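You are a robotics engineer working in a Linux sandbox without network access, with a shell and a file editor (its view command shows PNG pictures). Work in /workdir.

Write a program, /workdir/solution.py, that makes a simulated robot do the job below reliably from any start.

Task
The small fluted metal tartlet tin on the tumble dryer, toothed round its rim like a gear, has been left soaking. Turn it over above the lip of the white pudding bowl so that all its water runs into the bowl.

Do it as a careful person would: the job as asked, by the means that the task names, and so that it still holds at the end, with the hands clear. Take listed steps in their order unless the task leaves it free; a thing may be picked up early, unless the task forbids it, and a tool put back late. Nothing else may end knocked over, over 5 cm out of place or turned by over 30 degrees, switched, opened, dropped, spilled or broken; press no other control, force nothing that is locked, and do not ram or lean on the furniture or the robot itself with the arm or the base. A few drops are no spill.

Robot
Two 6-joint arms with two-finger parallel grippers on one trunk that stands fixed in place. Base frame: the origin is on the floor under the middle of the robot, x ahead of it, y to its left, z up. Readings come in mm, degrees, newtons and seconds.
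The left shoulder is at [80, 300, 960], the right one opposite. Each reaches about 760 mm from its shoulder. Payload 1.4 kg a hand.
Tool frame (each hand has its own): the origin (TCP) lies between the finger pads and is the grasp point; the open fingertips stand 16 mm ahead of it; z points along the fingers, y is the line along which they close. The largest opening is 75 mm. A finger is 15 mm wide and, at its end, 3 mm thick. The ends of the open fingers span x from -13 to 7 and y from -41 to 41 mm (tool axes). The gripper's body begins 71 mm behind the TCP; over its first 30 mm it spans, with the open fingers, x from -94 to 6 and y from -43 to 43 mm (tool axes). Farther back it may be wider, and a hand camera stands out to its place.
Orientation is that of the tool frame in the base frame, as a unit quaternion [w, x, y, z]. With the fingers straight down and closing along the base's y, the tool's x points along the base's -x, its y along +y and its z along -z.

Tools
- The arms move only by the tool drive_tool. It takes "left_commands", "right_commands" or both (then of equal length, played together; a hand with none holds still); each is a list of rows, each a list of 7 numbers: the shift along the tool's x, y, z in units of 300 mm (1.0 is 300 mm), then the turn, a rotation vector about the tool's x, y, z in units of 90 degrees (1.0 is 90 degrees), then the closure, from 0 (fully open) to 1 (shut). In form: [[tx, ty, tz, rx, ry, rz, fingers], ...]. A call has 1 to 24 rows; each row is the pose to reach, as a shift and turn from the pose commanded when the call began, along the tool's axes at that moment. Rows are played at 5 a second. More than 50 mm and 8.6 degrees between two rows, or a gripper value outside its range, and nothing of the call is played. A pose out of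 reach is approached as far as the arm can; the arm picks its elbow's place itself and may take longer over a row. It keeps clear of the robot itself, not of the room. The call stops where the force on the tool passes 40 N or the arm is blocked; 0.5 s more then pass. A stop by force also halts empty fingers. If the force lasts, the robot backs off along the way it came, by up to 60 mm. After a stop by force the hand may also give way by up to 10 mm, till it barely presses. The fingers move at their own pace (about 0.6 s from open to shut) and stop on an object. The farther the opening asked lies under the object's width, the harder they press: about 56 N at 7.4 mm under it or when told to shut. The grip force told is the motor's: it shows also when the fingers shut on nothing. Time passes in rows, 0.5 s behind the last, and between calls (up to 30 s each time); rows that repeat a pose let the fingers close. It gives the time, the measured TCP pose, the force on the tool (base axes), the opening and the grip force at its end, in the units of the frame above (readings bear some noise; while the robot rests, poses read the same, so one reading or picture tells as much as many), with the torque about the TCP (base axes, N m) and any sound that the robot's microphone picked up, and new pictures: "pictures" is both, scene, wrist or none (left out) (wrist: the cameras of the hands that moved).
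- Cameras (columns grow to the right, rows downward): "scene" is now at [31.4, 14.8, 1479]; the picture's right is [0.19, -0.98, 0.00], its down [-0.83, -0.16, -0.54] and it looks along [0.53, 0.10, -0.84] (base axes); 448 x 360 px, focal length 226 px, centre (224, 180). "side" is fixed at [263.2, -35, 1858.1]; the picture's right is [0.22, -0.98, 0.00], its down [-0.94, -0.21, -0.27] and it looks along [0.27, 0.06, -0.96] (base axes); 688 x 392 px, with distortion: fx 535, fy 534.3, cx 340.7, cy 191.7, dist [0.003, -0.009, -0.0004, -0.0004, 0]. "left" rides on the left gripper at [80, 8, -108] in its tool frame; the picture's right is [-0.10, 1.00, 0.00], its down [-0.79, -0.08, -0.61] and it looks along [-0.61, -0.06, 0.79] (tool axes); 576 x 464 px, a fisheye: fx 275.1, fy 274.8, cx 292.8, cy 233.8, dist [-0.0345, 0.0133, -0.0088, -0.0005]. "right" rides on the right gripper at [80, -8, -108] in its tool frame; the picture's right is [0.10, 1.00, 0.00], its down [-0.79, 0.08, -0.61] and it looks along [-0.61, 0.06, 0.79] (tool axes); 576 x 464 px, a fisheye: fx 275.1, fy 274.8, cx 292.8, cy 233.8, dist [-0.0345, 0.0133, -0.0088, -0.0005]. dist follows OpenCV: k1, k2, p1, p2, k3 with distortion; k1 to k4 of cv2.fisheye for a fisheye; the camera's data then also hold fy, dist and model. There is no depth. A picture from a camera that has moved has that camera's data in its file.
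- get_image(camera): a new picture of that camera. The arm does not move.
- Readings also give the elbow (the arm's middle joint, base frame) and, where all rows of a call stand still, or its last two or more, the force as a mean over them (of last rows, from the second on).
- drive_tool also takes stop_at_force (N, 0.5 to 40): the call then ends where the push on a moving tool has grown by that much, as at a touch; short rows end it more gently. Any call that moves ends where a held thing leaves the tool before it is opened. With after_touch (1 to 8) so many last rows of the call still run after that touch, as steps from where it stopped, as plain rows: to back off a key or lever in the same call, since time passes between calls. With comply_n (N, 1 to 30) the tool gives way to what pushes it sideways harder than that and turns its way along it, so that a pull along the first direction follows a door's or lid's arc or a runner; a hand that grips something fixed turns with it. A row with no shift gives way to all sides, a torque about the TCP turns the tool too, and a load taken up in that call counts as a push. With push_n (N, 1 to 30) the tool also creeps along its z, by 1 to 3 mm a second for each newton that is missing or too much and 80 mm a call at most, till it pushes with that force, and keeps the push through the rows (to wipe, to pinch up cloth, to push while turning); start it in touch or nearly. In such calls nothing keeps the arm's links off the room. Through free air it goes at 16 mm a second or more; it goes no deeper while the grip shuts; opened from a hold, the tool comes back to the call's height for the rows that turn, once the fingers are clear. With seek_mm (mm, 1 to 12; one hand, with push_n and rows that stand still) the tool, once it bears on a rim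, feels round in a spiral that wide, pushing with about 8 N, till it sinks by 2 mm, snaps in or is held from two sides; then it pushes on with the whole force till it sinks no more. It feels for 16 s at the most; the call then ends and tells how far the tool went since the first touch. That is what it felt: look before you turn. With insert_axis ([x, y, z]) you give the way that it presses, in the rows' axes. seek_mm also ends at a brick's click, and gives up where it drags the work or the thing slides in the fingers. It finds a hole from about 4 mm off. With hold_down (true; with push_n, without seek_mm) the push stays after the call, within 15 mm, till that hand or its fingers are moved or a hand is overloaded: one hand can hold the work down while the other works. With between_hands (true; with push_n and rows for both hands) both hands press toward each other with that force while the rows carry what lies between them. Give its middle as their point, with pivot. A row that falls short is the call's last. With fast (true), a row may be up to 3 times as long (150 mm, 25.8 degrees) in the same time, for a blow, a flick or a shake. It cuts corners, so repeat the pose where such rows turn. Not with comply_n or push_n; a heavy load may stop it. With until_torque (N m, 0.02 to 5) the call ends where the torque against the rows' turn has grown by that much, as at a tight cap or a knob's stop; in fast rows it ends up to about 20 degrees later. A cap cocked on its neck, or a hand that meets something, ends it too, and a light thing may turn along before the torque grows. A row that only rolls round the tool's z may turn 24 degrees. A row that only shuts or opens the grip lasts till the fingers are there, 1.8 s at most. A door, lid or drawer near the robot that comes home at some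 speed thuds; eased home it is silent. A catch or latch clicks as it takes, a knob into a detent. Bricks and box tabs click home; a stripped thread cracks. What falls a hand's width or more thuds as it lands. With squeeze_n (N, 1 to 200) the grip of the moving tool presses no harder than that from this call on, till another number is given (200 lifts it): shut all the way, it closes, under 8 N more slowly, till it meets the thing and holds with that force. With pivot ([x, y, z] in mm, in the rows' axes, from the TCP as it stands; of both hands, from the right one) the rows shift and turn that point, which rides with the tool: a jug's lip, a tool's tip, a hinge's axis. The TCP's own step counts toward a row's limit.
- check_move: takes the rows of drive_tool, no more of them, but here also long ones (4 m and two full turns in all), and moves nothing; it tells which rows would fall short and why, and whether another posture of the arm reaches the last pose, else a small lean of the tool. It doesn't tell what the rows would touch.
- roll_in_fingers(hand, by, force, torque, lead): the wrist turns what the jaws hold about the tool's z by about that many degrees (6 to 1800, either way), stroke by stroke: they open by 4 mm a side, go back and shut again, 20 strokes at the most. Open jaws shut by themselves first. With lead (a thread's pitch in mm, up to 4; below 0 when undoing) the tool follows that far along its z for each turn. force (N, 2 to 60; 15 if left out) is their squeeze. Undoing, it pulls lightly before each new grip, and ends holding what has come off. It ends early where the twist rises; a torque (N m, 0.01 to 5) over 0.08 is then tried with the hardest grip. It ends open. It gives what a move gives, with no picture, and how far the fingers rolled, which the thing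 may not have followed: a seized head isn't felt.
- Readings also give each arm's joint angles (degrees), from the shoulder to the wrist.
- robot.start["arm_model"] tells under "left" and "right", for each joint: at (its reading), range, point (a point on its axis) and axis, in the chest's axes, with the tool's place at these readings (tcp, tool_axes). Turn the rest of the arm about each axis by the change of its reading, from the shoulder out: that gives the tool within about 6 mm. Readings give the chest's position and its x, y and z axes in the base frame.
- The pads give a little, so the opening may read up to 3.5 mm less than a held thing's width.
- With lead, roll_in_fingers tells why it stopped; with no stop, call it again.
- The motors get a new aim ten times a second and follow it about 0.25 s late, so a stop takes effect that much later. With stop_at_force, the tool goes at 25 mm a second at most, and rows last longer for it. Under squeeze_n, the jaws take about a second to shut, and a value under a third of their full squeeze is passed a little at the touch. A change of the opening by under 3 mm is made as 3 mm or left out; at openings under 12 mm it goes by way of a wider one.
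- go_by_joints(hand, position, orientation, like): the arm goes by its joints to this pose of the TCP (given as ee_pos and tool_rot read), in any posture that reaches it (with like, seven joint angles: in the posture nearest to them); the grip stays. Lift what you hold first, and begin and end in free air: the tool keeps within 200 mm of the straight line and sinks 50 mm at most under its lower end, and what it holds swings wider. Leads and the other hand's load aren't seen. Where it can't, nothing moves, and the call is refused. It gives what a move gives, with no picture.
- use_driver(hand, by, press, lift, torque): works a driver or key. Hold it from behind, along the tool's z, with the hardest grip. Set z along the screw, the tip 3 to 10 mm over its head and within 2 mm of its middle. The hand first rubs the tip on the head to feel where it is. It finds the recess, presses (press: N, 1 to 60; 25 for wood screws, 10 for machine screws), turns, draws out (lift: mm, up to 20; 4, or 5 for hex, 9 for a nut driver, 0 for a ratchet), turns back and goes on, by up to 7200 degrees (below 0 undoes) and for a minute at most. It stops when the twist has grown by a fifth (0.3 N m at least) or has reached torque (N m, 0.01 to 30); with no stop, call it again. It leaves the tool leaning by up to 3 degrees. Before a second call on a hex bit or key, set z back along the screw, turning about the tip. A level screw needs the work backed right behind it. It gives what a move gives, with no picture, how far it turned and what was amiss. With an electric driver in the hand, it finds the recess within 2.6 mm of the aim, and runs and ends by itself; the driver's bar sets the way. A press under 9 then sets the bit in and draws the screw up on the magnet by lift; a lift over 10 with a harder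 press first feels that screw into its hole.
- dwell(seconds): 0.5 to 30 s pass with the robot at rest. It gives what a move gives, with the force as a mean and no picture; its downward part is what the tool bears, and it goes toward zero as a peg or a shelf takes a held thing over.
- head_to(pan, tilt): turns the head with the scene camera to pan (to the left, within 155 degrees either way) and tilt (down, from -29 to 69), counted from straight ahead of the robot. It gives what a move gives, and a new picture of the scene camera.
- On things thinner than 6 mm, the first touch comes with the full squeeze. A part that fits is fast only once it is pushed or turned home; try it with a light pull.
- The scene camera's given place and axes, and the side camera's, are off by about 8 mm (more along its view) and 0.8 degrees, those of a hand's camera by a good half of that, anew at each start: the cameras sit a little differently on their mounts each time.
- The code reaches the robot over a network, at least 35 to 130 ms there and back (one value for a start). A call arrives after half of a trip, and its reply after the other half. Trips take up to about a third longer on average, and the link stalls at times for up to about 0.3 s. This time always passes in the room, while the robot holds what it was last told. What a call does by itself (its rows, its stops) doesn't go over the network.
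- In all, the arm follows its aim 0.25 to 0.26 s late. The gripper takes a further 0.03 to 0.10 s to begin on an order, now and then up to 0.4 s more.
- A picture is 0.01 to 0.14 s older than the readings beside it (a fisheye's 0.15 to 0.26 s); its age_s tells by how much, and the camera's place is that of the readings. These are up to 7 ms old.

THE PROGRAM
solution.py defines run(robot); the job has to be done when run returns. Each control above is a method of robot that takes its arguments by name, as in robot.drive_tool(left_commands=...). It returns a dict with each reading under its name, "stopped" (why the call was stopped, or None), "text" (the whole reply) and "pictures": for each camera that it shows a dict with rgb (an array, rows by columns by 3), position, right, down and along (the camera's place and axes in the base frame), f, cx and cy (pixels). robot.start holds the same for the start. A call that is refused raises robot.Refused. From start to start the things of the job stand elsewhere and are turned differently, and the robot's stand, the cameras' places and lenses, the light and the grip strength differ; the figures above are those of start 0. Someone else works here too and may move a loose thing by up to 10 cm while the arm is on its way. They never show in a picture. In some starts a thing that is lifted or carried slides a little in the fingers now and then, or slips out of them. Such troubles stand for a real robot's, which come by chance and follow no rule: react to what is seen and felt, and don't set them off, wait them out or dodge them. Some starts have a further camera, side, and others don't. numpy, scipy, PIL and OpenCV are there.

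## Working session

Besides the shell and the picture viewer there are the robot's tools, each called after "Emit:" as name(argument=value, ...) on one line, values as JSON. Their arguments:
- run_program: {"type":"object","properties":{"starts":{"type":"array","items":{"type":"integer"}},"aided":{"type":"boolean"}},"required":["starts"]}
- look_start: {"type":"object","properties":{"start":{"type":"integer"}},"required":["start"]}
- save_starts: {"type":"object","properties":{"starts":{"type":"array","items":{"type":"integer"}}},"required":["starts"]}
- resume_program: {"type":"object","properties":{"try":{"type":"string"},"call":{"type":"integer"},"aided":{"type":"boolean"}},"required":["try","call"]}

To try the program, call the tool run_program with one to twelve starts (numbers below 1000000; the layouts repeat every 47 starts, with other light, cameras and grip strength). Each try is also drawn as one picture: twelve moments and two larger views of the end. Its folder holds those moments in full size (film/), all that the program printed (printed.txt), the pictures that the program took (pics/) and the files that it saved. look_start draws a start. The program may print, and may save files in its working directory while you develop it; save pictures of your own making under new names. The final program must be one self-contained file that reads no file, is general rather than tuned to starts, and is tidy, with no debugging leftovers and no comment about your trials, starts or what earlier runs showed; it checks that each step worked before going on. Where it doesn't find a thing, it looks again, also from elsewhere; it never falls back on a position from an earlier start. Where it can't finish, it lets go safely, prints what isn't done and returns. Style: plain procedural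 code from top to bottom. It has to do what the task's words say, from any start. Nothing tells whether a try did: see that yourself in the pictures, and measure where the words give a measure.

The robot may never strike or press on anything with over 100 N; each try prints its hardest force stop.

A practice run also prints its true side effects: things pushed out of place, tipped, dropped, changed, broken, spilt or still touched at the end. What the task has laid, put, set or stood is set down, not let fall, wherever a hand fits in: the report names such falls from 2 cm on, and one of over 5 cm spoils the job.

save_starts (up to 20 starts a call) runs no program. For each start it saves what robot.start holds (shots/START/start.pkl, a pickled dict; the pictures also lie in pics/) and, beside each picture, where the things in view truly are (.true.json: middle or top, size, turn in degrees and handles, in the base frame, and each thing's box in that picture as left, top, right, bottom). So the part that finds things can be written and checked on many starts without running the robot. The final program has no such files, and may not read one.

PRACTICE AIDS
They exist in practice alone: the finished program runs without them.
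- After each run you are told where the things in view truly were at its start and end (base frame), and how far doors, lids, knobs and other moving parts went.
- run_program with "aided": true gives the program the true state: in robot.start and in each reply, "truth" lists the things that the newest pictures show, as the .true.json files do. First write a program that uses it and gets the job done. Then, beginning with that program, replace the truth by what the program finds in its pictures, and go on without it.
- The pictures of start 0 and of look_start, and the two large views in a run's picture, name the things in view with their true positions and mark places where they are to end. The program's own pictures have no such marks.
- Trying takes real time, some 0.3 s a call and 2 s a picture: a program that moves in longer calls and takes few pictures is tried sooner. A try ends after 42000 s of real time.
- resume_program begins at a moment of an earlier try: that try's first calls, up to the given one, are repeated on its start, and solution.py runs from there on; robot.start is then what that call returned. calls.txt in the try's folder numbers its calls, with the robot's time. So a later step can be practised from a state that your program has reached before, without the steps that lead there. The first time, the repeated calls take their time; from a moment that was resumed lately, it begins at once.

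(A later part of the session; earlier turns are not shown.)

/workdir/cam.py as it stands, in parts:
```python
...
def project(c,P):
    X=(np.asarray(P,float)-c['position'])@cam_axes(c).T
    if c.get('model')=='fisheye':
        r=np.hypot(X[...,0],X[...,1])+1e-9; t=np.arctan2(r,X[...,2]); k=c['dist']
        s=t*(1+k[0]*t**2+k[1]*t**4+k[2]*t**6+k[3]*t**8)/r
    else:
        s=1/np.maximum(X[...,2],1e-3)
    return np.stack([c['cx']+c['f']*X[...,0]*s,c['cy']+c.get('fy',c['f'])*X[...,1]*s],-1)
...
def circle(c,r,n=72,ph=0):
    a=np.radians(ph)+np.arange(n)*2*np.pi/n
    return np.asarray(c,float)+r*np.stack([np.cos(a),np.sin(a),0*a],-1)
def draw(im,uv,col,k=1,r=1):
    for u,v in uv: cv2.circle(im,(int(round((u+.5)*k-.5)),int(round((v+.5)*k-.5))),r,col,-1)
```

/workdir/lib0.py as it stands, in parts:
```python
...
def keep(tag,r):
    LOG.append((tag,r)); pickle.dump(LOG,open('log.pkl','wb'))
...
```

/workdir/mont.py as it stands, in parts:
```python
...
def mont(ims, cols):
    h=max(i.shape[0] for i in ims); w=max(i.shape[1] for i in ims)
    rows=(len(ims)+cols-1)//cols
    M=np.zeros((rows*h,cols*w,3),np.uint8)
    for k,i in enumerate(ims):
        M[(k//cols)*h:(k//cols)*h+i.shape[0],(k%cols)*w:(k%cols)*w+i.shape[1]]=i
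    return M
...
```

Emit:
run_program(starts=[1,3,4,5,7,8], aided=true)

```text
start 1: the program ran to its end; ended at 70 s after 66 calls; force stops 4, the hardest at 46 N; side effects: none; picture: runs/006_start1/film.png
truly, at the start (base frame, mm): tartlet tin middle [391.0, 120.0, 863.0], turned 174.0 degrees; pudding bowl middle [539.0, -125.0, 880.0], turned -12.0 degrees; tumble dryer start button middle [344.0, -285.0, 760.0], slid to -0.0 (shut 0.0, open 2.0); washing machine start button middle [364.0, 345.0, 760.0], slid to -0.0 (shut 0.0, open 2.0); tumble dryer power button middle [344.0, -180.0, 760.0], slid to -0.0 (shut 0.0, open 2.0); tumble dryer water tank middle [418.0, 158.0, 768.0], slid to 0.0 (shut 0.0, open 200.0); washing machine power button middle [364.0, 450.0, 760.0], slid to -0.0 (shut 0.0, open 2.0); egg cup middle [582.0, 150.0, 877.0], turned -180.0 degrees; sock middle [619.0, 448.0, 855.0], its own corners (two of the hem, then the upper outer ends) [[476.0, 577.0, 859.0], [553.0, 386.0, 852.0], [800.0, 363.0, 853.0], [799.0, 443.0, 855.0]], the middle of its top edge [571.0, 468.0, 852.0], 100% lying open; tumble dryer program dial middle [336.0, -25.0, 776.0], turned to -0.0 degrees (shut 0.0, open 315.0); washing machine program dial middle [356.0, 605.0, 776.0], turned to -0.0 degrees (shut 0.0, open 315.0)
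truly, at the end (base frame, mm): tartlet tin middle [436.0, 114.0, 863.0], turned 172.0 degrees; pudding bowl middle [539.0, -125.0, 880.0], turned -12.0 degrees; tumble dryer start button middle [344.0, -285.0, 760.0], slid to -0.0 (shut 0.0, open 2.0); tumble dryer water tank middle [418.0, 158.0, 768.0], slid to 0.0 (shut 0.0, open 200.0); tumble dryer power button middle [344.0, -180.0, 760.0], slid to -0.0 (shut 0.0, open 2.0); egg cup middle [582.0, 150.0, 877.0], turned -180.0 degrees; tumble dryer program dial middle [336.0, -25.0, 776.0], turned to -0.0 degrees (shut 0.0, open 315.0); sock middle [619.0, 448.0, 855.0], its own corners (two of the hem, then the upper outer ends) [[476.0, 577.0, 859.0], [553.0, 386.0, 852.0], [800.0, 363.0, 853.0], [799.0, 443.0, 855.0]], the middle of its top edge [571.0, 468.0, 852.0], 100% lying open
truly, parts that move: tumble dryer start button slides from 0 (shut) to 2 (open) mm: -0 at the start, -0 to -0 on the way, -0 at the end; washing machine start button slides from 0 (shut) to 2 (open) mm: -0 at the start, -0 to -0 on the way, -0 at the end; tumble dryer power button slides from 0 (shut) to 2 (open) mm: -0 at the start, -0 to -0 on the way, -0 at the end; tumble dryer water tank slides from 0 (shut) to 200 (open) mm: 0 at the start, 0 to 0 on the way, 0 at the end; washing machine power button slides from 0 (shut) to 2 (open) mm: -0 at the start, -0 to -0 on the way, -0 at the end; tumble dryer program dial turns from 0 (shut) to 315 (open) degrees: -0 at the start, -0 to -0 on the way, -0 at the end; washing machine program dial turns from 0 (shut) to 315 (open) degrees: -0 at the start, -0 to -0 on the way, -0 at the end
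the measured one
STOPPED stopped in row 5 (left hand): the force on the tool passed its limit at 41 N (the readings are from after the stop); the commanded pose is now the measured one
STOPPED stopped in row 5 (left hand): the force on the tool passed its limit at 41 N (the readings are from after the stop); the commanded pose is now the measured one
  settle 3 err [-31.8  12.5   0.7] [ 3.   6.  -3.2] off [-31.8  12.5   0.7]
in0 t 16.2 tin [391.0, 120.0, 863.0] yaw 174.0 tilt 0 in hand [-24.5   1.8  29.8] gap 74.9
grip0 t 23.0 tin [404.0, 121.0, 863.0] yaw 165.0 tilt 0 in hand [-28.7   7.8  35. ] gap 0.2
lift0 t 24.6 tin [404.0, 121.0, 863.0] yaw 165.0 tilt 0 in hand [-16.6   7.1  55.5] gap 0.2
high0 t 26.7 tin [404.0, 121.0, 863.0] yaw 165.0 tilt 0 in hand [ 31.5   6.6 108.5] gap 0.2
car0 t 29.1 tin [404.0, 121.0, 863.0] yaw 165.0 tilt 0 in hand [-18.   10.8 164.1] gap 0.2
car20 t 31.6 tin [404.0, 121.0, 863.0] yaw 165.0 tilt 0 in hand [ 29.8   5.  112.5] gap 0.2
  settle 1 err [ 1.1 -0.6  0.8] [ 0.  -0.  -0.3] off [-4.1  0.9  0. ]
down0 t 35.3 tin [432.0, 113.0, 863.0] yaw 170.0 tilt 0 in hand [-24.4   8.6  36.5] gap 0.2
off0 t 40.2 tin [432.0, 113.0, 863.0] yaw 171.0 tilt 0 in hand [  6.    6.8 123.4] gap 74.6
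look1 t 41.2 tin [432.0, 113.0, 863.0] yaw 171.0 tilt 0 in hand [ 34.2  -0.4 100. ] gap 74.6
yaw -39.0 rel -30.0
  settle 3 err [-0.3  0.6  0.4] [-0.2  0.1 -0.1] off [-5.1  1.9  5.1]
near1 t 44.9 tin [432.0, 113.0, 863.0] yaw 171.0 tilt 0 in hand [ 4.3 -0.  63.9] gap 74.6
  settle 1 err [ 0.8 -0.4  0.9] [-0.2 -0.2 -0.4] off [-4.3 -0.2  0.7]
low1 t 47.2 tin [432.0, 113.0, 863.0] yaw 171.0 tilt 0 in hand [-23.9   0.1  36.5] gap 74.6
  settle 1 err [1.2 0.4 0.5] [ 0.3 -0.4  0.3] off [-1.5 -5.3 -0.1]
in1 t 49.5 tin [434.0, 113.0, 863.0] yaw 173.0 tilt 0 in hand [1.2 0.1 7.6] gap 74.6
grip1 t 52.6 tin [435.0, 116.0, 863.0] yaw 173.0 tilt 0 in hand [3.5 3.  5.7] gap 64.3
lift1 t 54.2 tin [431.0, 116.0, 883.0] yaw 172.0 tilt 2 in hand [4.2 1.8 6.7] gap 64.3
high1 t 56.2 tin [434.0, 115.0, 951.0] yaw 172.0 tilt 2 in hand [5.7 2.6 8.3] gap 64.2
car1 t 58.4 tin [373.0, 157.0, 959.0] yaw 172.0 tilt 1 in hand [4.7 0.5 9.2] gap 64.2
car21 t 60.7 tin [429.0, 116.0, 955.0] yaw 172.0 tilt 2 in hand [5.7 3.2 8.5] gap 64.2
  settle 3 err [ 3.  -0.3  2.5] [-0.3 -0.8 -0. ] off [-8.   1.4 -6.5]
down1 t 66.4 tin [435.0, 114.0, 863.0] yaw 172.0 tilt 0 in hand [3.9 1.  7.7] gap 64.2
off1 t 70.2 tin [436.0, 114.0, 863.0] yaw 172.0 tilt 0 in hand [19.5  6.7 94.7] gap 75.0

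start 3: the program ran to its end; ended at 64 s after 61 calls; force stops 0; side effects: none; picture: runs/006_start3/film.png
truly, at the start (base frame, mm): tartlet tin middle [501.0, 51.0, 863.0], turned -84.0 degrees; pudding bowl middle [634.0, -288.0, 880.0], turned 165.0 degrees; washing machine start button middle [364.0, 295.0, 760.0], slid to -0.0 (shut 0.0, open 2.0); tumble dryer start button middle [344.0, -335.0, 760.0], slid to -0.0 (shut 0.0, open 2.0); tumble dryer power button middle [344.0, -230.0, 760.0], slid to -0.0 (shut 0.0, open 2.0); washing machine power button middle [364.0, 400.0, 760.0], slid to -0.0 (shut 0.0, open 2.0); tumble dryer water tank middle [418.0, 108.0, 768.0], slid to 0.0 (shut 0.0, open 200.0); sock middle [619.0, 398.0, 855.0], its own corners (two of the hem, then the upper outer ends) [[476.0, 527.0, 859.0], [553.0, 336.0, 852.0], [800.0, 313.0, 853.0], [799.0, 393.0, 855.0]], the middle of its top edge [571.0, 418.0, 852.0], 100% lying open; tumble dryer program dial middle [336.0, -75.0, 776.0], turned to -0.0 degrees (shut 0.0, open 315.0); washing machine program dial middle [356.0, 555.0, 776.0], turned to -0.0 degrees (shut 0.0, open 315.0); egg cup middle [742.0, 100.0, 877.0], turned -180.0 degrees; sock middle [619.0, 668.0, 855.0], its own corners (two of the hem, then the upper outer ends) [[476.0, 797.0, 859.0], [553.0, 606.0, 852.0], [800.0, 583.0, 853.0], [799.0, 663.0, 855.0]], the middle of its top edge [571.0, 688.0, 852.0], 100% lying open
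truly, at the end (base frame, mm): tartlet tin middle [501.0, 33.0, 863.0], turned -84.0 degrees; pudding bowl middle [634.0, -288.0, 880.0], turned 165.0 degrees; tumble dryer start button middle [344.0, -335.0, 760.0], slid to -0.0 (shut 0.0, open 2.0); tumble dryer power button middle [344.0, -230.0, 760.0], slid to -0.0 (shut 0.0, open 2.0); tumble dryer water tank middle [418.0, 108.0, 768.0], slid to 0.0 (shut 0.0, open 200.0); tumble dryer program dial middle [336.0, -75.0, 776.0], turned to -0.0 degrees (shut 0.0, open 315.0); egg cup middle [742.0, 100.0, 877.0], turned -180.0 degrees; sock middle [619.0, 398.0, 855.0], its own corners (two of the hem, then the upper outer ends) [[476.0, 527.0, 859.0], [553.0, 336.0, 852.0], [800.0, 313.0, 853.0], [799.0, 393.0, 855.0]], the middle of its top edge [571.0, 418.0, 852.0], 100% lying open
truly, parts that move: washing machine start button slides from 0 (shut) to 2 (open) mm: -0 at the start, -0 to -0 on the way, -0 at the end; tumble dryer start button slides from 0 (shut) to 2 (open) mm: -0 at the start, -0 to -0 on the way, -0 at the end; tumble dryer power button slides from 0 (shut) to 2 (open) mm: -0 at the start, -0 to -0 on the way, -0 at the end; washing machine power button slides from 0 (shut) to 2 (open) mm: -0 at the start, -0 to -0 on the way, -0 at the end; tumble dryer water tank slides from 0 (shut) to 200 (open) mm: 0 at the start, 0 to 0 on the way, 0 at the end; tumble dryer program dial turns from 0 (shut) to 315 (open) degrees: -0 at the start, -0 to -0 on the way, -0 at the end; washing machine program dial turns from 0 (shut) to 315 (open) degrees: -0 at the start, -0 to -0 on the way, -0 at the end
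5  0.1 -2.1]
near0 t 6.8 tin [501.0, 51.0, 863.0] yaw -84.0 tilt 0 in hand [ 3.7 -0.1 63. ] gap 75.1
  settle 1 err [-0.3  0.5  0.4] [0.  0.1 0. ] off [-1.   1.8 -4.8]
low0 t 9.0 tin [501.0, 51.0, 863.0] yaw -84.0 tilt 0 in hand [-25.5  -0.2  37. ] gap 75.1
  settle 1 err [ 0.1 -0.2  0.3] [ 0.1 -0.1 -0.1] off [ 0.1 -1.3 -2.9]
in0 t 11.4 tin [501.0, 50.0, 863.0] yaw -85.0 tilt 0 in hand [ 1.4 -0.7  7.2] gap 75.1
grip0 t 14.8 tin [499.0, 43.0, 863.0] yaw -97.0 tilt 0 in hand [-0.5 -7.2  9.2] gap 56.2
lift0 t 16.7 tin [495.0, 45.0, 883.0] yaw -97.0 tilt 2 in hand [ 0.7 -7.  10.3] gap 56.2
high0 t 18.7 tin [498.0, 43.0, 952.0] yaw -97.0 tilt 2 in hand [ 0.3 -8.  11. ] gap 56.2
car0 t 20.9 tin [436.0, 91.0, 958.0] yaw -96.0 tilt 2 in hand [-0.3 -8.7 10.3] gap 56.2
car20 t 24.0 tin [497.0, 44.0, 961.0] yaw -96.0 tilt 1 in hand [ 0.  -8.1 10.5] gap 56.2
  settle 3 err [ 0.9 -0.3  0.4] [-0.1 -0.3 -0. ] off [ 1.8  0.6 -2.6]
down0 t 30.2 tin [499.0, 41.0, 863.0] yaw -97.0 tilt 0 in hand [-0.8 -9.4  9.8] gap 56.2
off0 t 34.5 tin [499.0, 41.0, 863.0] yaw -97.0 tilt 0 in hand [30.8 -9.8 95.7] gap 75.1
look1 t 35.6 tin [499.0, 41.0, 863.0] yaw -97.0 tilt 0 in hand [33.9 -0.3 99.2] gap 75.1
yaw -37.0 rel 0.0
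  settle 1 err [-0.5 -0.1  0.5] [-0.  -0.4  0. ] off [-0.3  1.  -4.3]
near1 t 37.4 tin [499.0, 41.0, 863.0] yaw -97.0 tilt 0 in hand [ 4.9  0.2 63.7] gap 75.1
  settle 1 err [-0.2  0.5 -0.2] [-0.   0.1 -0.2] off [-0.1  1.6 -4.8]
low1 t 39.6 tin [499.0, 41.0, 863.0] yaw -97.0 tilt 0 in hand [-25.9  -0.1  36.6] gap 75.1
  settle 2 err [ 0.   0.1 -0.3] [ 0.2  0.3 -0.1] off [-0.3 -0.2 -2.6]
in1 t 42.9 tin [498.0, 41.0, 863.0] yaw -97.0 tilt 0 in hand [ 1.6 -0.7  5.9] gap 75.1
grip1 t 46.5 tin [494.0, 34.0, 863.0] yaw -95.0 tilt 0 in hand [ 0.7 -8.3  6.8] gap 56.2
STOPPED stopped in row 5 (left hand): the held thing left the tool; the commanded pose is now the measured one
lift1 t 48.6 tin [491.0, 34.0, 863.0] yaw -94.0 tilt 0 in hand [ 19.  -11.1  23.5] gap 41.4
high1 t 51.0 tin [491.0, 34.0, 863.0] yaw -94.0 tilt 0 in hand [64.4 -8.8 68.7] gap 0.0
car1 t 53.3 tin [491.0, 34.0, 863.0] yaw -94.0 tilt 0 in hand [ 11.3 -10.8 127.9] gap 0.0
car21 t 55.5 tin [491.0, 34.0, 863.0] yaw -94.0 tilt 0 in hand [ 69.2 -12.2  74.7] gap 0.0
  settle 1 err [ 1.2  0.7 -0.3] [-0.2  0.   0.1] off [-0.6 -0.4 -7.1]
down1 t 58.9 tin [491.0, 34.0, 863.0] yaw -94.0 tilt 0 in hand [  3.1 -11.7   4.4] gap 0.0
off1 t 63.6 tin [501.0, 33.0, 863.0] yaw -84.0 tilt 0 in hand [23.  -5.4 93. ] gap 74.7

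start 4: the program ran to its end; ended at 80 s after 75 calls; force stops 2, the hardest at 40 N; side effects: none; picture: runs/006_start4/film.png
truly, at the start (base frame, mm): tartlet tin middle [529.0, 101.0, 863.0], turned 104.0 degrees; pudding bowl middle [595.0, -151.0, 880.0], turned 51.0 degrees; washing machine start button middle [414.0, 295.0, 760.0], slid to -0.0 (shut 0.0, open 2.0); tumble dryer start button middle [394.0, -335.0, 760.0], slid to -0.0 (shut 0.0, open 2.0); tumble dryer power button middle [394.0, -230.0, 760.0], slid to -0.0 (shut 0.0, open 2.0); washing machine power button middle [414.0, 400.0, 760.0], slid to -0.0 (shut 0.0, open 2.0); tumble dryer water tank middle [468.0, 108.0, 768.0], slid to 0.0 (shut 0.0, open 200.0); tumble dryer program dial middle [386.0, -75.0, 776.0], turned to -0.0 degrees (shut 0.0, open 315.0); washing machine program dial middle [406.0, 555.0, 776.0], turned to -0.0 degrees (shut 0.0, open 315.0); sock middle [669.0, 398.0, 855.0], its own corners (two of the hem, then the upper outer ends) [[526.0, 527.0, 859.0], [603.0, 336.0, 852.0], [850.0, 313.0, 853.0], [849.0, 393.0, 855.0]], the middle of its top edge [621.0, 418.0, 852.0], 100% lying open; egg cup middle [720.0, 49.0, 877.0], turned -180.0 degrees
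truly, at the end (base frame, mm): tartlet tin middle [535.0, 108.0, 863.0], turned 110.0 degrees; pudding bowl middle [595.0, -151.0, 880.0], turned 51.0 degrees; tumble dryer start button middle [394.0, -335.0, 760.0], slid to -0.0 (shut 0.0, open 2.0); tumble dryer water tank middle [468.0, 108.0, 768.0], slid to 0.0 (shut 0.0, open 200.0); tumble dryer power button middle [394.0, -230.0, 760.0], slid to -0.0 (shut 0.0, open 2.0); washing machine start button middle [414.0, 295.0, 760.0], slid to -0.0 (shut 0.0, open 2.0); tumble dryer program dial middle [386.0, -75.0, 776.0], turned to -0.0 degrees (shut 0.0, open 315.0); egg cup middle [720.0, 49.0, 877.0], turned -180.0 degrees; sock middle [669.0, 398.0, 855.0], its own corners (two of the hem, then the upper outer ends) [[526.0, 527.0, 859.0], [603.0, 336.0, 852.0], [850.0, 313.0, 853.0], [849.0, 393.0, 855.0]], the middle of its top edge [621.0, 418.0, 852.0], 100% lying open
truly, parts that move: washing machine start button slides from 0 (shut) to 2 (open) mm: -0 at the start, -0 to -0 on the way, -0 at the end; tumble dryer start button slides from 0 (shut) to 2 (open) mm: -0 at the start, -0 to -0 on the way, -0 at the end; tumble dryer power button slides from 0 (shut) to 2 (open) mm: -0 at the start, -0 to -0 on the way, -0 at the end; washing machine power button slides from 0 (shut) to 2 (open) mm: -0 at the start, -0 to -0 on the way, -0 at the end; tumble dryer water tank slides from 0 (shut) to 200 (open) mm: 0 at the start, 0 to 0 on the way, 0 at the end; tumble dryer program dial turns from 0 (shut) to 315 (open) degrees: -0 at the start, -0 to -0 on the way, -0 at the end; washing machine program dial turns from 0 (shut) to 315 (open) degrees: -0 at the start, -0 to -0 on the way, -0 at the end
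0.8] gap 74.9
STOPPED stopped in row 4 (left hand): the force on the tool passed its limit at 40 N (the readings are from after the stop); the commanded pose is now the measured one
  settle 3 err [ 4.2 -0.9  8.2] [-0.4 -1.1 -0.1] off [ -6.7  -3.1 -28.4]
in0 t 18.8 tin [535.0, 102.0, 863.0] yaw 116.0 tilt 0 in hand [ 7.4  2.5 12.4] gap 74.7
grip0 t 22.0 tin [536.0, 101.0, 863.0] yaw 117.0 tilt 0 in hand [ 7.5  5.4 11.7] gap 64.4
lift0 t 23.7 tin [534.0, 102.0, 863.0] yaw 117.0 tilt 2 in hand [ 9.5  5.7 14.1] gap 64.4
high0 t 25.9 tin [521.0, 105.0, 913.0] yaw 117.0 tilt 6 in hand [ 9.9  5.1 13.5] gap 64.4
car0 t 28.3 tin [453.0, 141.0, 919.0] yaw 117.0 tilt 6 in hand [ 9.8  3.2 13.2] gap 64.4
car20 t 30.7 tin [523.0, 104.0, 926.0] yaw 117.0 tilt 4 in hand [ 9.2  5.2 13.1] gap 64.4
  settle 3 err [ 1.3 -3.1  6.8] [-1.  -0.6 -0.5] off [ -8.2  13.1 -38. ]
down0 t 37.2 tin [532.0, 100.0, 863.0] yaw 117.0 tilt 0 in hand [ 6.4  2.8 11.3] gap 64.4
off0 t 41.8 tin [532.0, 103.0, 863.0] yaw 111.0 tilt 0 in hand [-12.2  -3.2  73.8] gap 75.1
look1 t 43.0 tin [532.0, 103.0, 863.0] yaw 111.0 tilt 0 in hand [26.8 -1.7 94.6] gap 75.1
yaw -9.0 rel 0.0
  settle 0 err [ 1.5 -0.5  0.5] [ 0.4 -0.6  0. ] off [0. 0. 0.]
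near1 t 44.4 tin [532.0, 103.0, 863.0] yaw 111.0 tilt 0 in hand [ 6.3 -0.2 62.3] gap 75.1
  settle 3 err [ 2.4 -1.4  7.4] [-0.6 -1.1 -0. ] off [-11.1   2.6 -30.3]
low1 t 49.9 tin [532.0, 103.0, 863.0] yaw 111.0 tilt 0 in hand [-17.3   1.1  39.8] gap 74.5
STOPPED stopped in row 5 (left hand): the force on the tool passed its limit at 40 N (the readings are from after the stop); the commanded pose is now the measured one
  settle 3 err [ 3.2 -3.   7.6] [-0.6 -0.9 -0.3] off [ -1.2   6.4 -27.2]
in1 t 56.2 tin [532.0, 103.0, 863.0] yaw 111.0 tilt 0 in hand [9.6 2.6 8.9] gap 74.7
grip1 t 59.5 tin [541.0, 100.0, 863.0] yaw 109.0 tilt 0 in hand [11.9  3.5  6.5] gap 56.3
lift1 t 61.3 tin [532.0, 106.0, 864.0] yaw 109.0 tilt 4 in hand [14.1  3.2  7.4] gap 56.3
high1 t 63.5 tin [518.0, 115.0, 914.0] yaw 109.0 tilt 8 in hand [14.2  2.9  7.3] gap 56.3
car1 t 65.9 tin [444.0, 133.0, 922.0] yaw 110.0 tilt 8 in hand [11.8  7.2  7.8] gap 56.3
car21 t 68.3 tin [520.0, 115.0, 929.0] yaw 111.0 tilt 3 in hand [12.3  2.3  6.3] gap 55.6
  settle 3 err [ 6.8 -2.4  7.7] [-1.  -1.9  0.2] off [-29.9   6.9 -38.2]
down1 t 74.8 tin [535.0, 108.0, 864.0] yaw 110.0 tilt 3 in hand [9.8 6.9 7.1] gap 55.6
off1 t 79.4 tin [535.0, 108.0, 863.0] yaw 110.0 tilt 0 in hand [-34.   -2.5  85.2] gap 74.7

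start 5: the program ran to its end; ended at 79 s after 76 calls; force stops 0; side effects: none; picture: runs/006_start5/film.png
truly, at the start (base frame, mm): tartlet tin middle [559.0, 59.0, 863.0], turned 8.0 degrees; pudding bowl middle [773.0, -77.0, 880.0], turned -84.0 degrees; tumble dryer start button middle [444.0, -235.0, 760.0], slid to -0.0 (shut 0.0, open 2.0); washing machine start button middle [464.0, 395.0, 760.0], slid to -0.0 (shut 0.0, open 2.0); tumble dryer water tank middle [518.0, 208.0, 768.0], slid to 0.0 (shut 0.0, open 200.0); tumble dryer power button middle [444.0, -130.0, 760.0], slid to -0.0 (shut 0.0, open 2.0); washing machine power button middle [464.0, 500.0, 760.0], slid to -0.0 (shut 0.0, open 2.0); tumble dryer program dial middle [436.0, 25.0, 776.0], turned to -0.0 degrees (shut 0.0, open 315.0); washing machine program dial middle [456.0, 655.0, 776.0], turned to -0.0 degrees (shut 0.0, open 315.0); sock middle [719.0, 498.0, 855.0], its own corners (two of the hem, then the upper outer ends) [[576.0, 627.0, 859.0], [653.0, 436.0, 852.0], [900.0, 413.0, 853.0], [899.0, 493.0, 855.0]], the middle of its top edge [671.0, 518.0, 852.0], 100% lying open; egg cup middle [823.0, 200.0, 877.0], turned -180.0 degrees
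truly, at the end (base frame, mm): tartlet tin middle [564.0, 59.0, 863.0], turned 27.0 degrees; pudding bowl middle [773.0, -77.0, 880.0], turned -84.0 degrees; tumble dryer start button middle [444.0, -235.0, 760.0], slid to -0.0 (shut 0.0, open 2.0); tumble dryer program dial middle [436.0, 25.0, 776.0], turned to -0.0 degrees (shut 0.0, open 315.0); tumble dryer water tank middle [518.0, 208.0, 768.0], slid to 0.0 (shut 0.0, open 200.0); tumble dryer power button middle [444.0, -130.0, 760.0], slid to -0.0 (shut 0.0, open 2.0); egg cup middle [823.0, 200.0, 877.0], turned -180.0 degrees; washing machine start button middle [464.0, 395.0, 760.0], slid to -0.0 (shut 0.0, open 2.0)
truly, parts that move: tumble dryer start button slides from 0 (shut) to 2 (open) mm: -0 at the start, -0 to -0 on the way, -0 at the end; washing machine start button slides from 0 (shut) to 2 (open) mm: -0 at the start, -0 to -0 on the way, -0 at the end; tumble dryer water tank slides from 0 (shut) to 200 (open) mm: 0 at the start, 0 to 0 on the way, 0 at the end; tumble dryer power button slides from 0 (shut) to 2 (open) mm: -0 at the start, -0 to -0 on the way, -0 at the end; washing machine power button slides from 0 (shut) to 2 (open) mm: -0 at the start, -0 to -0 on the way, -0 at the end; tumble dryer program dial turns from 0 (shut) to 315 (open) degrees: -0 at the start, -0 to -0 on the way, -0 at the end; washing machine program dial turns from 0 (shut) to 315 (open) degrees: -0 at the start, -0 to -0 on the way, -0 at the end; tumble dryer door turns from 0 (shut) to 130 (open) degrees: 0 at the start, 0 to 0 on the way, 0 at the end
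t 5.2 tin [559.0, 59.0, 863.0] yaw 8.0 tilt 0 in hand [ 43.5   0.9 104.3] gap 74.9
yaw -37.0 rel -15.0
  settle 1 err [-0.8  0.9 -1.3] [-0.2  0.1 -0.3] off [-2.   2.  -5.5]
near0 t 7.3 tin [559.0, 59.0, 863.0] yaw 8.0 tilt 0 in hand [ 2.6  0.2 63.2] gap 74.9
  settle 3 err [ 2.6 -0.2  2.8] [-0.2 -0.9  0. ] off [ -5.8   4.5 -16.4]
low0 t 12.2 tin [559.0, 59.0, 863.0] yaw 8.0 tilt 0 in hand [-21.3  -1.5  37. ] gap 74.9
  settle 3 err [ 3.3 -0.3  2.8] [-0.1 -0.6  0.3] off [-13.1  -8.  -26.9]
in0 t 17.7 tin [563.0, 61.0, 863.0] yaw 12.0 tilt 0 in hand [4.1 2.2 7.9] gap 74.9
grip0 t 21.3 tin [566.0, 63.0, 863.0] yaw 25.0 tilt 0 in hand [4.9 6.8 6.5] gap 56.2
lift0 t 23.1 tin [555.0, 60.0, 864.0] yaw 24.0 tilt 3 in hand [5.8 6.3 7.8] gap 56.2
high0 t 25.2 tin [546.0, 61.0, 922.0] yaw 24.0 tilt 6 in hand [5.9 4.8 7.8] gap 56.2
car0 t 27.6 tin [480.0, 102.0, 929.0] yaw 24.0 tilt 6 in hand [5.  1.6 8.4] gap 56.2
car20 t 30.0 tin [545.0, 57.0, 937.0] yaw 23.0 tilt 5 in hand [5.2 4.4 8. ] gap 56.2
  settle 3 err [ 1.2 -1.7  3.2] [-0.3 -0.6  0. ] off [ -4.    9.8 -17.4]
down0 t 36.4 tin [561.0, 59.0, 863.0] yaw 24.0 tilt 1 in hand [4.1 1.8 8.5] gap 55.9
off0 t 41.3 tin [561.0, 59.0, 863.0] yaw 24.0 tilt 0 in hand [11.8 -2.2 89. ] gap 74.9
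look1 t 42.4 tin [561.0, 59.0, 863.0] yaw 24.0 tilt 0 in hand [36.   0.2 98.6] gap 74.9
yaw -36.0 rel 0.0
  settle 1 err [-0.7 -0.5  0.5] [-0.1 -0.2  0. ] off [-0.8  1.  -6.3]
near1 t 44.5 tin [561.0, 59.0, 863.0] yaw 24.0 tilt 0 in hand [ 4.8  0.7 63.7] gap 74.9
  settle 3 err [ 1.9 -0.8  2.7] [-0.5 -0.9 -0. ] off [ -5.8   4.2 -17.1]
low1 t 49.4 tin [561.0, 59.0, 863.0] yaw 24.0 tilt 0 in hand [-21.4  -0.5  37.1] gap 74.9
  settle 3 err [ 2.9 -1.3  2.7] [-0.2 -0.7 -0.1] off [-11.1  -7.  -27.4]
in1 t 54.9 tin [564.0, 61.0, 863.0] yaw 26.0 tilt 0 in hand [4.8 2.6 7. ] gap 74.9
grip1 t 58.7 tin [568.0, 62.0, 863.0] yaw 27.0 tilt 0 in hand [5.5 6.9 5.9] gap 56.4
lift1 t 60.5 tin [557.0, 62.0, 864.0] yaw 26.0 tilt 3 in hand [7.  5.9 6.5] gap 56.4
high1 t 62.7 tin [548.0, 62.0, 921.0] yaw 26.0 tilt 6 in hand [6.7 5.  7. ] gap 56.4
car1 t 65.1 tin [480.0, 102.0, 929.0] yaw 26.0 tilt 6 in hand [6.2 1.3 7.5] gap 56.4
car21 t 67.5 tin [548.0, 60.0, 937.0] yaw 26.0 tilt 5 in hand [6.  5.  6.5] gap 56.4
  settle 3 err [ 2.8 -3.1  3. ] [-0.4 -1.  -0.2] off [ -7.7   9.2 -18.4]
down1 t 73.5 tin [564.0, 59.0, 863.0] yaw 27.0 tilt 0 in hand [4.9 2.5 7.3] gap 56.2
off1 t 78.4 tin [564.0, 59.0, 863.0] yaw 27.0 tilt 0 in hand [ 7.9  2.2 92.1] gap 74.9

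start 7: the program ran to its end; ended at 88 s after 78 calls; force stops 4, the hardest at 44 N; side effects: none; picture: runs/006_start7/film.png
truly, at the start (base frame, mm): tartlet tin middle [504.0, 84.0, 863.0], turned 178.0 degrees; pudding bowl middle [506.0, -116.0, 880.0], turned 31.0 degrees; tumble dryer start button middle [394.0, -285.0, 760.0], slid to -0.0 (shut 0.0, open 2.0); washing machine start button middle [414.0, 345.0, 760.0], slid to -0.0 (shut 0.0, open 2.0); tumble dryer power button middle [394.0, -180.0, 760.0], slid to -0.0 (shut 0.0, open 2.0); washing machine power button middle [414.0, 450.0, 760.0], slid to -0.0 (shut 0.0, open 2.0); tumble dryer water tank middle [468.0, 158.0, 768.0], slid to 0.0 (shut 0.0, open 200.0); tumble dryer program dial middle [386.0, -25.0, 776.0], turned to -0.0 degrees (shut 0.0, open 315.0); sock middle [669.0, 448.0, 855.0], its own corners (two of the hem, then the upper outer ends) [[526.0, 577.0, 859.0], [603.0, 386.0, 852.0], [850.0, 363.0, 853.0], [849.0, 443.0, 855.0]], the middle of its top edge [621.0, 468.0, 852.0], 100% lying open; washing machine program dial middle [406.0, 605.0, 776.0], turned to -0.0 degrees (shut 0.0, open 315.0); egg cup middle [815.0, 150.0, 877.0], turned -180.0 degrees
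truly, at the end (base frame, mm): tartlet tin middle [512.0, 90.0, 863.0], turned -160.0 degrees; pudding bowl middle [506.0, -116.0, 880.0], turned 31.0 degrees; tumble dryer start button middle [394.0, -285.0, 760.0], slid to -0.0 (shut 0.0, open 2.0); tumble dryer water tank middle [468.0, 158.0, 768.0], slid to 0.0 (shut 0.0, open 200.0); tumble dryer power button middle [394.0, -180.0, 760.0], slid to -0.0 (shut 0.0, open 2.0); tumble dryer program dial middle [386.0, -25.0, 776.0], turned to -0.0 degrees (shut 0.0, open 315.0); egg cup middle [815.0, 150.0, 877.0], turned -180.0 degrees; sock middle [669.0, 448.0, 855.0], its own corners (two of the hem, then the upper outer ends) [[526.0, 577.0, 859.0], [603.0, 386.0, 852.0], [850.0, 363.0, 853.0], [849.0, 443.0, 855.0]], the middle of its top edge [621.0, 468.0, 852.0], 100% lying open
truly, parts that move: tumble dryer start button slides from 0 (shut) to 2 (open) mm: -0 at the start, -0 to -0 on the way, -0 at the end; washing machine start button slides from 0 (shut) to 2 (open) mm: -0 at the start, -0 to -0 on the way, -0 at the end; tumble dryer power button slides from 0 (shut) to 2 (open) mm: -0 at the start, -0 to -0 on the way, -0 at the end; washing machine power button slides from 0 (shut) to 2 (open) mm: -0 at the start, -0 to -0 on the way, -0 at the end; tumble dryer water tank slides from 0 (shut) to 200 (open) mm: 0 at the start, 0 to 0 on the way, 0 at the end; tumble dryer program dial turns from 0 (shut) to 315 (open) degrees: -0 at the start, -0 to -0 on the way, -0 at the end; washing machine program dial turns from 0 (shut) to 315 (open) degrees: -0 at the start, -0 to -0 on the way, -0 at the end
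ommanded pose is now the measured one
  settle 3 err [ 5.3 -1.8  7.8] [-0.8 -2.   0. ] off [0. 0. 0.]
in0 t 18.6 tin [504.0, 84.0, 863.0] yaw 178.0 tilt 0 in hand [11.2  0.2  7.3] gap 74.8
grip0 t 21.7 tin [509.0, 87.0, 863.0] yaw 178.0 tilt 0 in hand [12.3  5.8  5.7] gap 62.6
lift0 t 24.0 tin [502.0, 92.0, 878.0] yaw 178.0 tilt 3 in hand [13.4  5.4  5.7] gap 62.6
high0 t 26.1 tin [500.0, 94.0, 946.0] yaw 179.0 tilt 3 in hand [13.2  7.2  5.5] gap 62.6
car0 t 29.0 tin [427.0, 115.0, 952.0] yaw 179.0 tilt 3 in hand [12.7  5.3  5.9] gap 62.6
car20 t 31.8 tin [499.0, 89.0, 957.0] yaw 179.0 tilt 2 in hand [14.2  3.9  5.8] gap 62.6
  settle 3 err [ 4.6 -2.   6.2] [-0.6 -1.  -0.1] off [-20.6   9.  -24.7]
down0 t 40.3 tin [503.0, 90.0, 863.0] yaw 178.0 tilt 1 in hand [11.3  6.   4.8] gap 62.6
off0 t 45.3 tin [503.0, 90.0, 863.0] yaw 178.0 tilt 0 in hand [ 1.5 -0.5 85.6] gap 74.5
look1 t 46.4 tin [503.0, 90.0, 863.0] yaw 178.0 tilt 0 in hand [41.8 -0.9 93.9] gap 74.5
yaw -32.0 rel -30.0
  settle 3 err [-0.4  0.8 -1. ] [0.3 0.6 0.1] off [-5.2  2.4  6.6]
near1 t 50.1 tin [503.0, 90.0, 863.0] yaw 178.0 tilt 0 in hand [ 2.4 -0.5 63.1] gap 74.5
  settle 3 err [ 1.4 -1.9  4.6] [-0.6 -0.4 -0.2] off [-14.    8.  -19.6]
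low1 t 55.1 tin [503.0, 90.0, 863.0] yaw 178.0 tilt 0 in hand [-20.    1.1  38. ] gap 74.5
STOPPED stopped in row 4 (left hand): the force on the tool passed its limit at 44 N (the readings are from after the stop); the commanded pose is now the measured one
STOPPED stopped in row 3 (left hand): the force on the tool passed its limit at 40 N (the readings are from after the stop); the commanded pose is now the measured one
  settle 3 err [2.9 1.3 7.2] [-0.2 -1.1  0.4] off [0. 0. 0.]
in1 t 62.6 tin [508.0, 90.0, 863.0] yaw -171.0 tilt 0 in hand [ 5.3 -0.1 13.2] gap 74.5
grip1 t 66.3 tin [515.0, 92.0, 863.0] yaw -160.0 tilt 0 in hand [ 6.3  5.8 12.5] gap 57.1
lift1 t 68.0 tin [508.0, 96.0, 876.0] yaw -160.0 tilt 2 in hand [ 7.6  5.4 13.3] gap 57.1
high1 t 70.2 tin [508.0, 95.0, 946.0] yaw -160.0 tilt 2 in hand [ 6.8  5.5 12.8] gap 57.1
car1 t 73.0 tin [440.0, 132.0, 952.0] yaw -160.0 tilt 1 in hand [ 6.7  2.2 13.5] gap 57.1
car21 t 75.7 tin [509.0, 95.0, 958.0] yaw -160.0 tilt 1 in hand [ 6.4  6.3 13.1] gap 57.1
  settle 3 err [ 5.  -2.4  6. ] [-0.7 -1.6 -0.1] off [-20.4   8.6 -21.5]
down1 t 83.1 tin [512.0, 90.0, 863.0] yaw -160.0 tilt 0 in hand [ 4.8  4.1 12.1] gap 56.8
off1 t 87.8 tin [512.0, 90.0, 863.0] yaw -160.0 tilt 0 in hand [-9.5  9.3 94.8] gap 74.8

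start 8: the program ran to its end; ended at 66 s after 66 calls; force stops 0; side effects: none; picture: runs/006_start8/film.png
truly, at the start (base frame, mm): tartlet tin middle [489.0, 124.0, 863.0], turned -69.0 degrees; pudding bowl middle [608.0, -205.0, 880.0], turned 71.0 degrees; washing machine start button middle [414.0, 295.0, 760.0], slid to -0.0 (shut 0.0, open 2.0); tumble dryer start button middle [394.0, -335.0, 760.0], slid to -0.0 (shut 0.0, open 2.0); tumble dryer power button middle [394.0, -230.0, 760.0], slid to -0.0 (shut 0.0, open 2.0); washing machine power button middle [414.0, 400.0, 760.0], slid to -0.0 (shut 0.0, open 2.0); tumble dryer water tank middle [468.0, 108.0, 768.0], slid to 0.0 (shut 0.0, open 200.0); tumble dryer program dial middle [386.0, -75.0, 776.0], turned to -0.0 degrees (shut 0.0, open 315.0); washing machine program dial middle [406.0, 555.0, 776.0], turned to -0.0 degrees (shut 0.0, open 315.0); sock middle [669.0, 398.0, 855.0], its own corners (two of the hem, then the upper outer ends) [[526.0, 527.0, 859.0], [603.0, 336.0, 852.0], [850.0, 313.0, 853.0], [849.0, 393.0, 855.0]], the middle of its top edge [621.0, 418.0, 852.0], 100% lying open; egg cup middle [720.0, 196.0, 877.0], turned -180.0 degrees
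truly, at the end (base frame, mm): tartlet tin middle [493.0, 119.0, 863.0], turned -79.0 degrees; pudding bowl middle [608.0, -205.0, 880.0], turned 71.0 degrees; tumble dryer start button middle [394.0, -335.0, 760.0], slid to -0.0 (shut 0.0, open 2.0); tumble dryer power button middle [394.0, -230.0, 760.0], slid to -0.0 (shut 0.0, open 2.0); tumble dryer water tank middle [468.0, 108.0, 768.0], slid to 0.0 (shut 0.0, open 200.0); tumble dryer program dial middle [386.0, -75.0, 776.0], turned to -0.0 degrees (shut 0.0, open 315.0); egg cup middle [720.0, 196.0, 877.0], turned -180.0 degrees; sock middle [669.0, 398.0, 855.0], its own corners (two of the hem, then the upper outer ends) [[526.0, 527.0, 859.0], [603.0, 336.0, 852.0], [850.0, 313.0, 853.0], [849.0, 393.0, 855.0]], the middle of its top edge [621.0, 418.0, 852.0], 100% lying open
truly, parts that move: washing machine start button slides from 0 (shut) to 2 (open) mm: -0 at the start, -0 to -0 on the way, -0 at the end; tumble dryer start button slides from 0 (shut) to 2 (open) mm: -0 at the start, -0 to -0 on the way, -0 at the end; tumble dryer power button slides from 0 (shut) to 2 (open) mm: -0 at the start, -0 to -0 on the way, -0 at the end; washing machine power button slides from 0 (shut) to 2 (open) mm: -0 at the start, -0 to -0 on the way, -0 at the end; tumble dryer water tank slides from 0 (shut) to 200 (open) mm: 0 at the start, 0 to 0 on the way, 0 at the end; tumble dryer program dial turns from 0 (shut) to 315 (open) degrees: -0 at the start, -0 to -0 on the way, -0 at the end; washing machine program dial turns from 0 (shut) to 315 (open) degrees: -0 at the start, -0 to -0 on the way, -0 at the end
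36.5  -0.2 100. ] gap 75.0
yaw -24.0 rel 15.0
  settle 3 err [-0.3 -0.  -1.4] [ 0.1 -0.   0.2] off [ 2.4 -1.   0.7]
near0 t 9.4 tin [489.0, 124.0, 863.0] yaw -69.0 tilt 0 in hand [ 3.1 -0.1 62.4] gap 75.0
  settle 1 err [ 0.9 -0.2 -0.4] [-0.  -0.1  0.1] off [-0.8 -1.  -5.2]
low0 t 11.8 tin [489.0, 124.0, 863.0] yaw -69.0 tilt 0 in hand [-25.   -0.3  35.5] gap 75.0
  settle 3 err [-0.2  0.1 -1.4] [0.1 0.2 0. ] off [ 1.3 -1.3  1.8]
in0 t 16.0 tin [489.0, 124.0, 863.0] yaw -69.0 tilt 0 in hand [0.2 0.  5.9] gap 75.0
grip0 t 19.3 tin [493.0, 122.0, 863.0] yaw -78.0 tilt 0 in hand [-2.5 -0.2  9.2] gap 57.6
lift0 t 20.9 tin [489.0, 123.0, 889.0] yaw -78.0 tilt 2 in hand [-1.7 -0.9  9.2] gap 57.6
high0 t 23.0 tin [492.0, 122.0, 958.0] yaw -78.0 tilt 1 in hand [-1.9 -0.5 10.1] gap 57.6
car0 t 25.4 tin [422.0, 152.0, 967.0] yaw -78.0 tilt 0 in hand [-1.8 -1.   9.1] gap 57.6
car20 t 27.9 tin [491.0, 122.0, 968.0] yaw -78.0 tilt 0 in hand [-2.  -0.9  9.2] gap 57.6
  settle 1 err [ 0.2 -1.1  0.5] [ 0.2  0.2 -0.1] off [ 0.9 -0.9 -2.3]
down0 t 31.5 tin [493.0, 120.0, 865.0] yaw -79.0 tilt 0 in hand [-2.9 -1.1  9.1] gap 57.6
off0 t 36.1 tin [494.0, 120.0, 863.0] yaw -79.0 tilt 0 in hand [30.4 -1.4 95.3] gap 74.5
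look1 t 37.0 tin [494.0, 120.0, 863.0] yaw -79.0 tilt 0 in hand [32.1 -1.7 98.5] gap 74.5
yaw -19.0 rel 0.0
  settle 1 err [-0.8 -0.2 -0.9] [-0.1 -0.1  0.3] off [-1.6 -0.2 -5.2]
near1 t 39.0 tin [494.0, 120.0, 863.0] yaw -79.0 tilt 0 in hand [ 3.4  0.3 63. ] gap 74.5
  settle 1 err [ 0.1 -0.5 -0.6] [-0.4  0.1  0.1] off [-1.5  0.6 -5.6]
low1 t 41.2 tin [494.0, 120.0, 863.0] yaw -79.0 tilt 0 in hand [-25.6   0.5  35.8] gap 74.5
  settle 1 err [ 0.2  0.4 -0.5] [ 0.   0.2 -0.3] off [ 0.7  0.9 -2.5]
in1 t 43.8 tin [494.0, 120.0, 863.0] yaw -79.0 tilt 0 in hand [ 1.  -0.4  6.3] gap 74.5
grip1 t 47.1 tin [493.0, 119.0, 863.0] yaw -79.0 tilt 0 in hand [ 2.5 -1.9  5.9] gap 56.2
lift1 t 48.7 tin [488.0, 121.0, 884.0] yaw -79.0 tilt 2 in hand [ 3.6 -2.6  6. ] gap 56.2
high1 t 50.8 tin [490.0, 120.0, 954.0] yaw -79.0 tilt 2 in hand [ 3.1 -3.   6.5] gap 56.2
car1 t 53.3 tin [419.0, 148.0, 961.0] yaw -79.0 tilt 1 in hand [ 3.6 -0.1  6.9] gap 56.2
car21 t 55.8 tin [489.0, 120.0, 963.0] yaw -79.0 tilt 1 in hand [ 3.3 -2.4  5.7] gap 56.2
  settle 3 err [0.2 0.3 0.4] [ 0.  -0.1 -0.1] off [-7.3  2.9 -3.8]
down1 t 61.7 tin [493.0, 119.0, 863.0] yaw -79.0 tilt 0 in hand [ 2.2 -1.6  6.4] gap 56.2
off1 t 66.4 tin [493.0, 119.0, 863.0] yaw -79.0 tilt 0 in hand [24.6 -3.4 96.3] gap 75.0
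```

```bash
cd /workdir
python3 - <<'E'
import sys; sys.path.insert(0,'/workdir')
from cam import *; from mont import mont; import pickle
ims=[]
for s,ts in ((1,('near0','low0','in0','in1')),(4,('near1','low1','in1','grip1')),(3,('in0','grip0','grip1','lift1')),(7,('near0','low0','in0','grip0'))):
    LOG=dict(pickle.load(open(f'/workdir/runs/006_start{s}/log.pkl','rb')))
    for t in ts:
        r=LOG[t]; c=r['pictures'][r['hand']]; im=c['rgb'][...,::-1].copy()
        T=[x for x in r['truth'] if x['name']=='tartlet tin'][0]
        draw(im,project(c,circle(np.array(T['centre'])+[0,0,12],33,12,T['yaw'])),(0,0,255),1,1)
        ims.append(im[::-1,::-1][150:400,80:500])
cv2.imwrite('/workdir/v/a.png',mont(ims,4))
E
```

```text
(no output)
```

View /workdir/v/a.png

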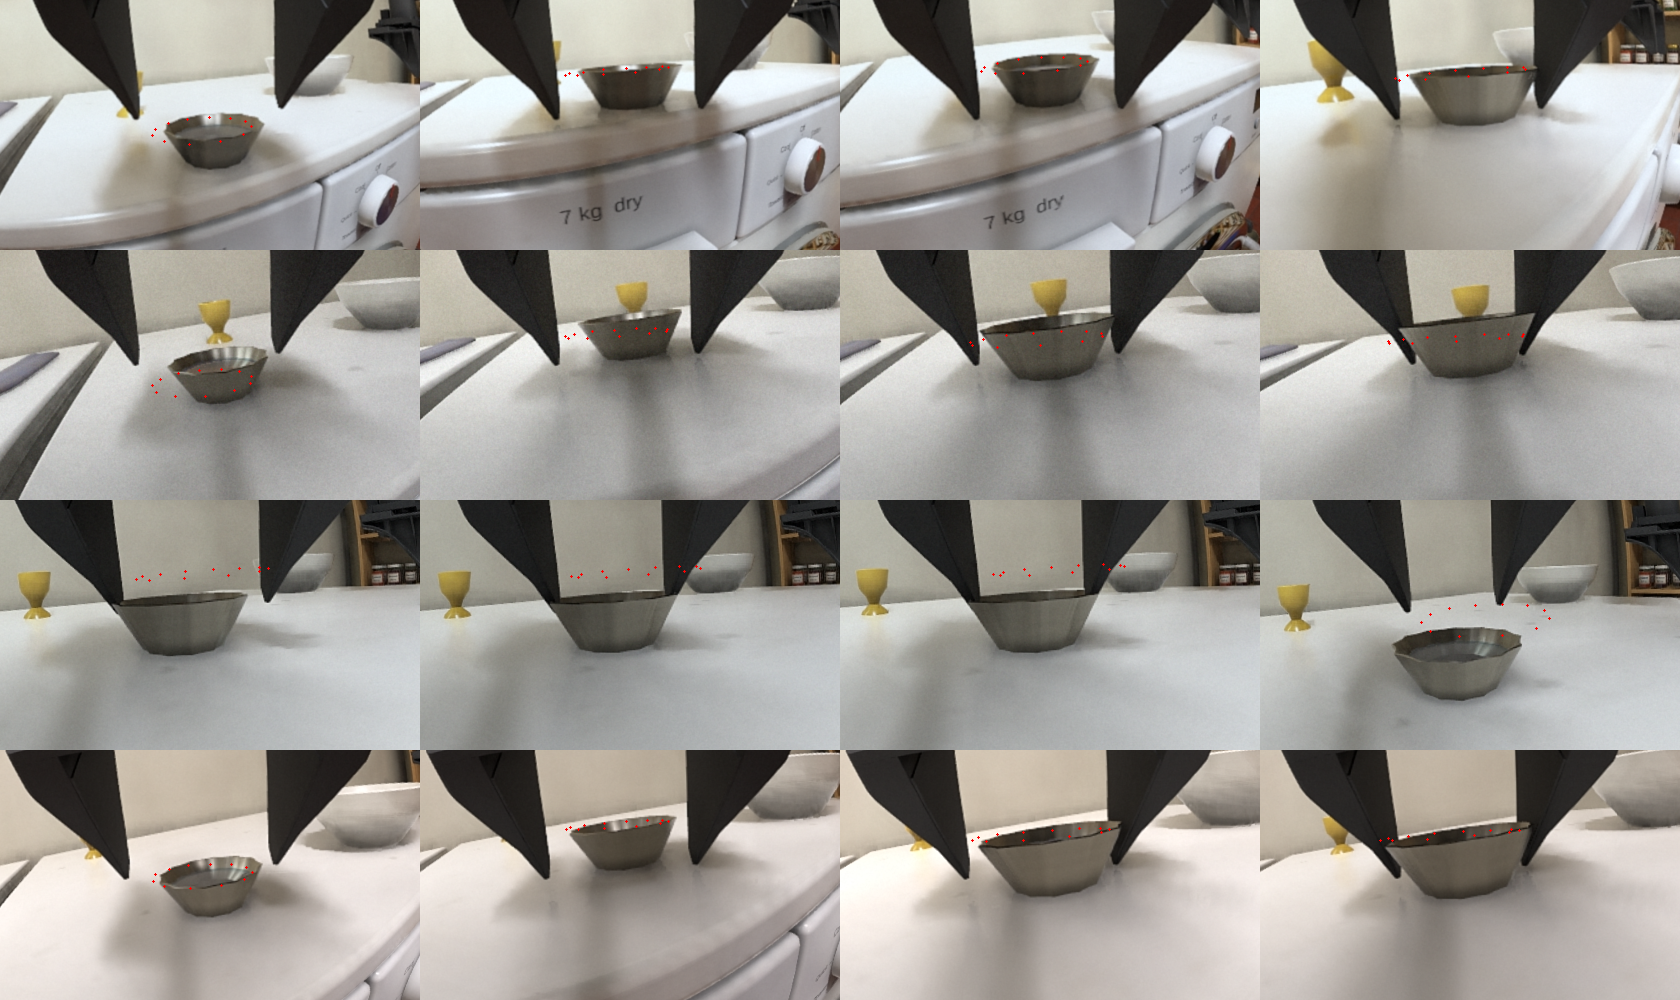

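```bash
cd /workdir
python3 - <<'E'
import sys; sys.path.insert(0,'/workdir')
from cam import *; from mont import mont; import pickle
LOG=dict(pickle.load(open('/workdir/runs/004_start0/log.pkl','rb')))
ims=[]
for t in ('a130','closed'):
    im=LOG[t]['pictures']['left']['rgb'][::-1,::-1,::-1][0:280,80:480]
    im=cv2.resize((255*np.clip(im/110.,0,1)**0.8).astype(np.uint8),None,fx=2.2,fy=2.2,interpolation=cv2.INTER_CUBIC)
    ims.append(im)
cv2.imwrite('/workdir/v/a.png',mont(ims,2))
E
```

```text
(no output)
```

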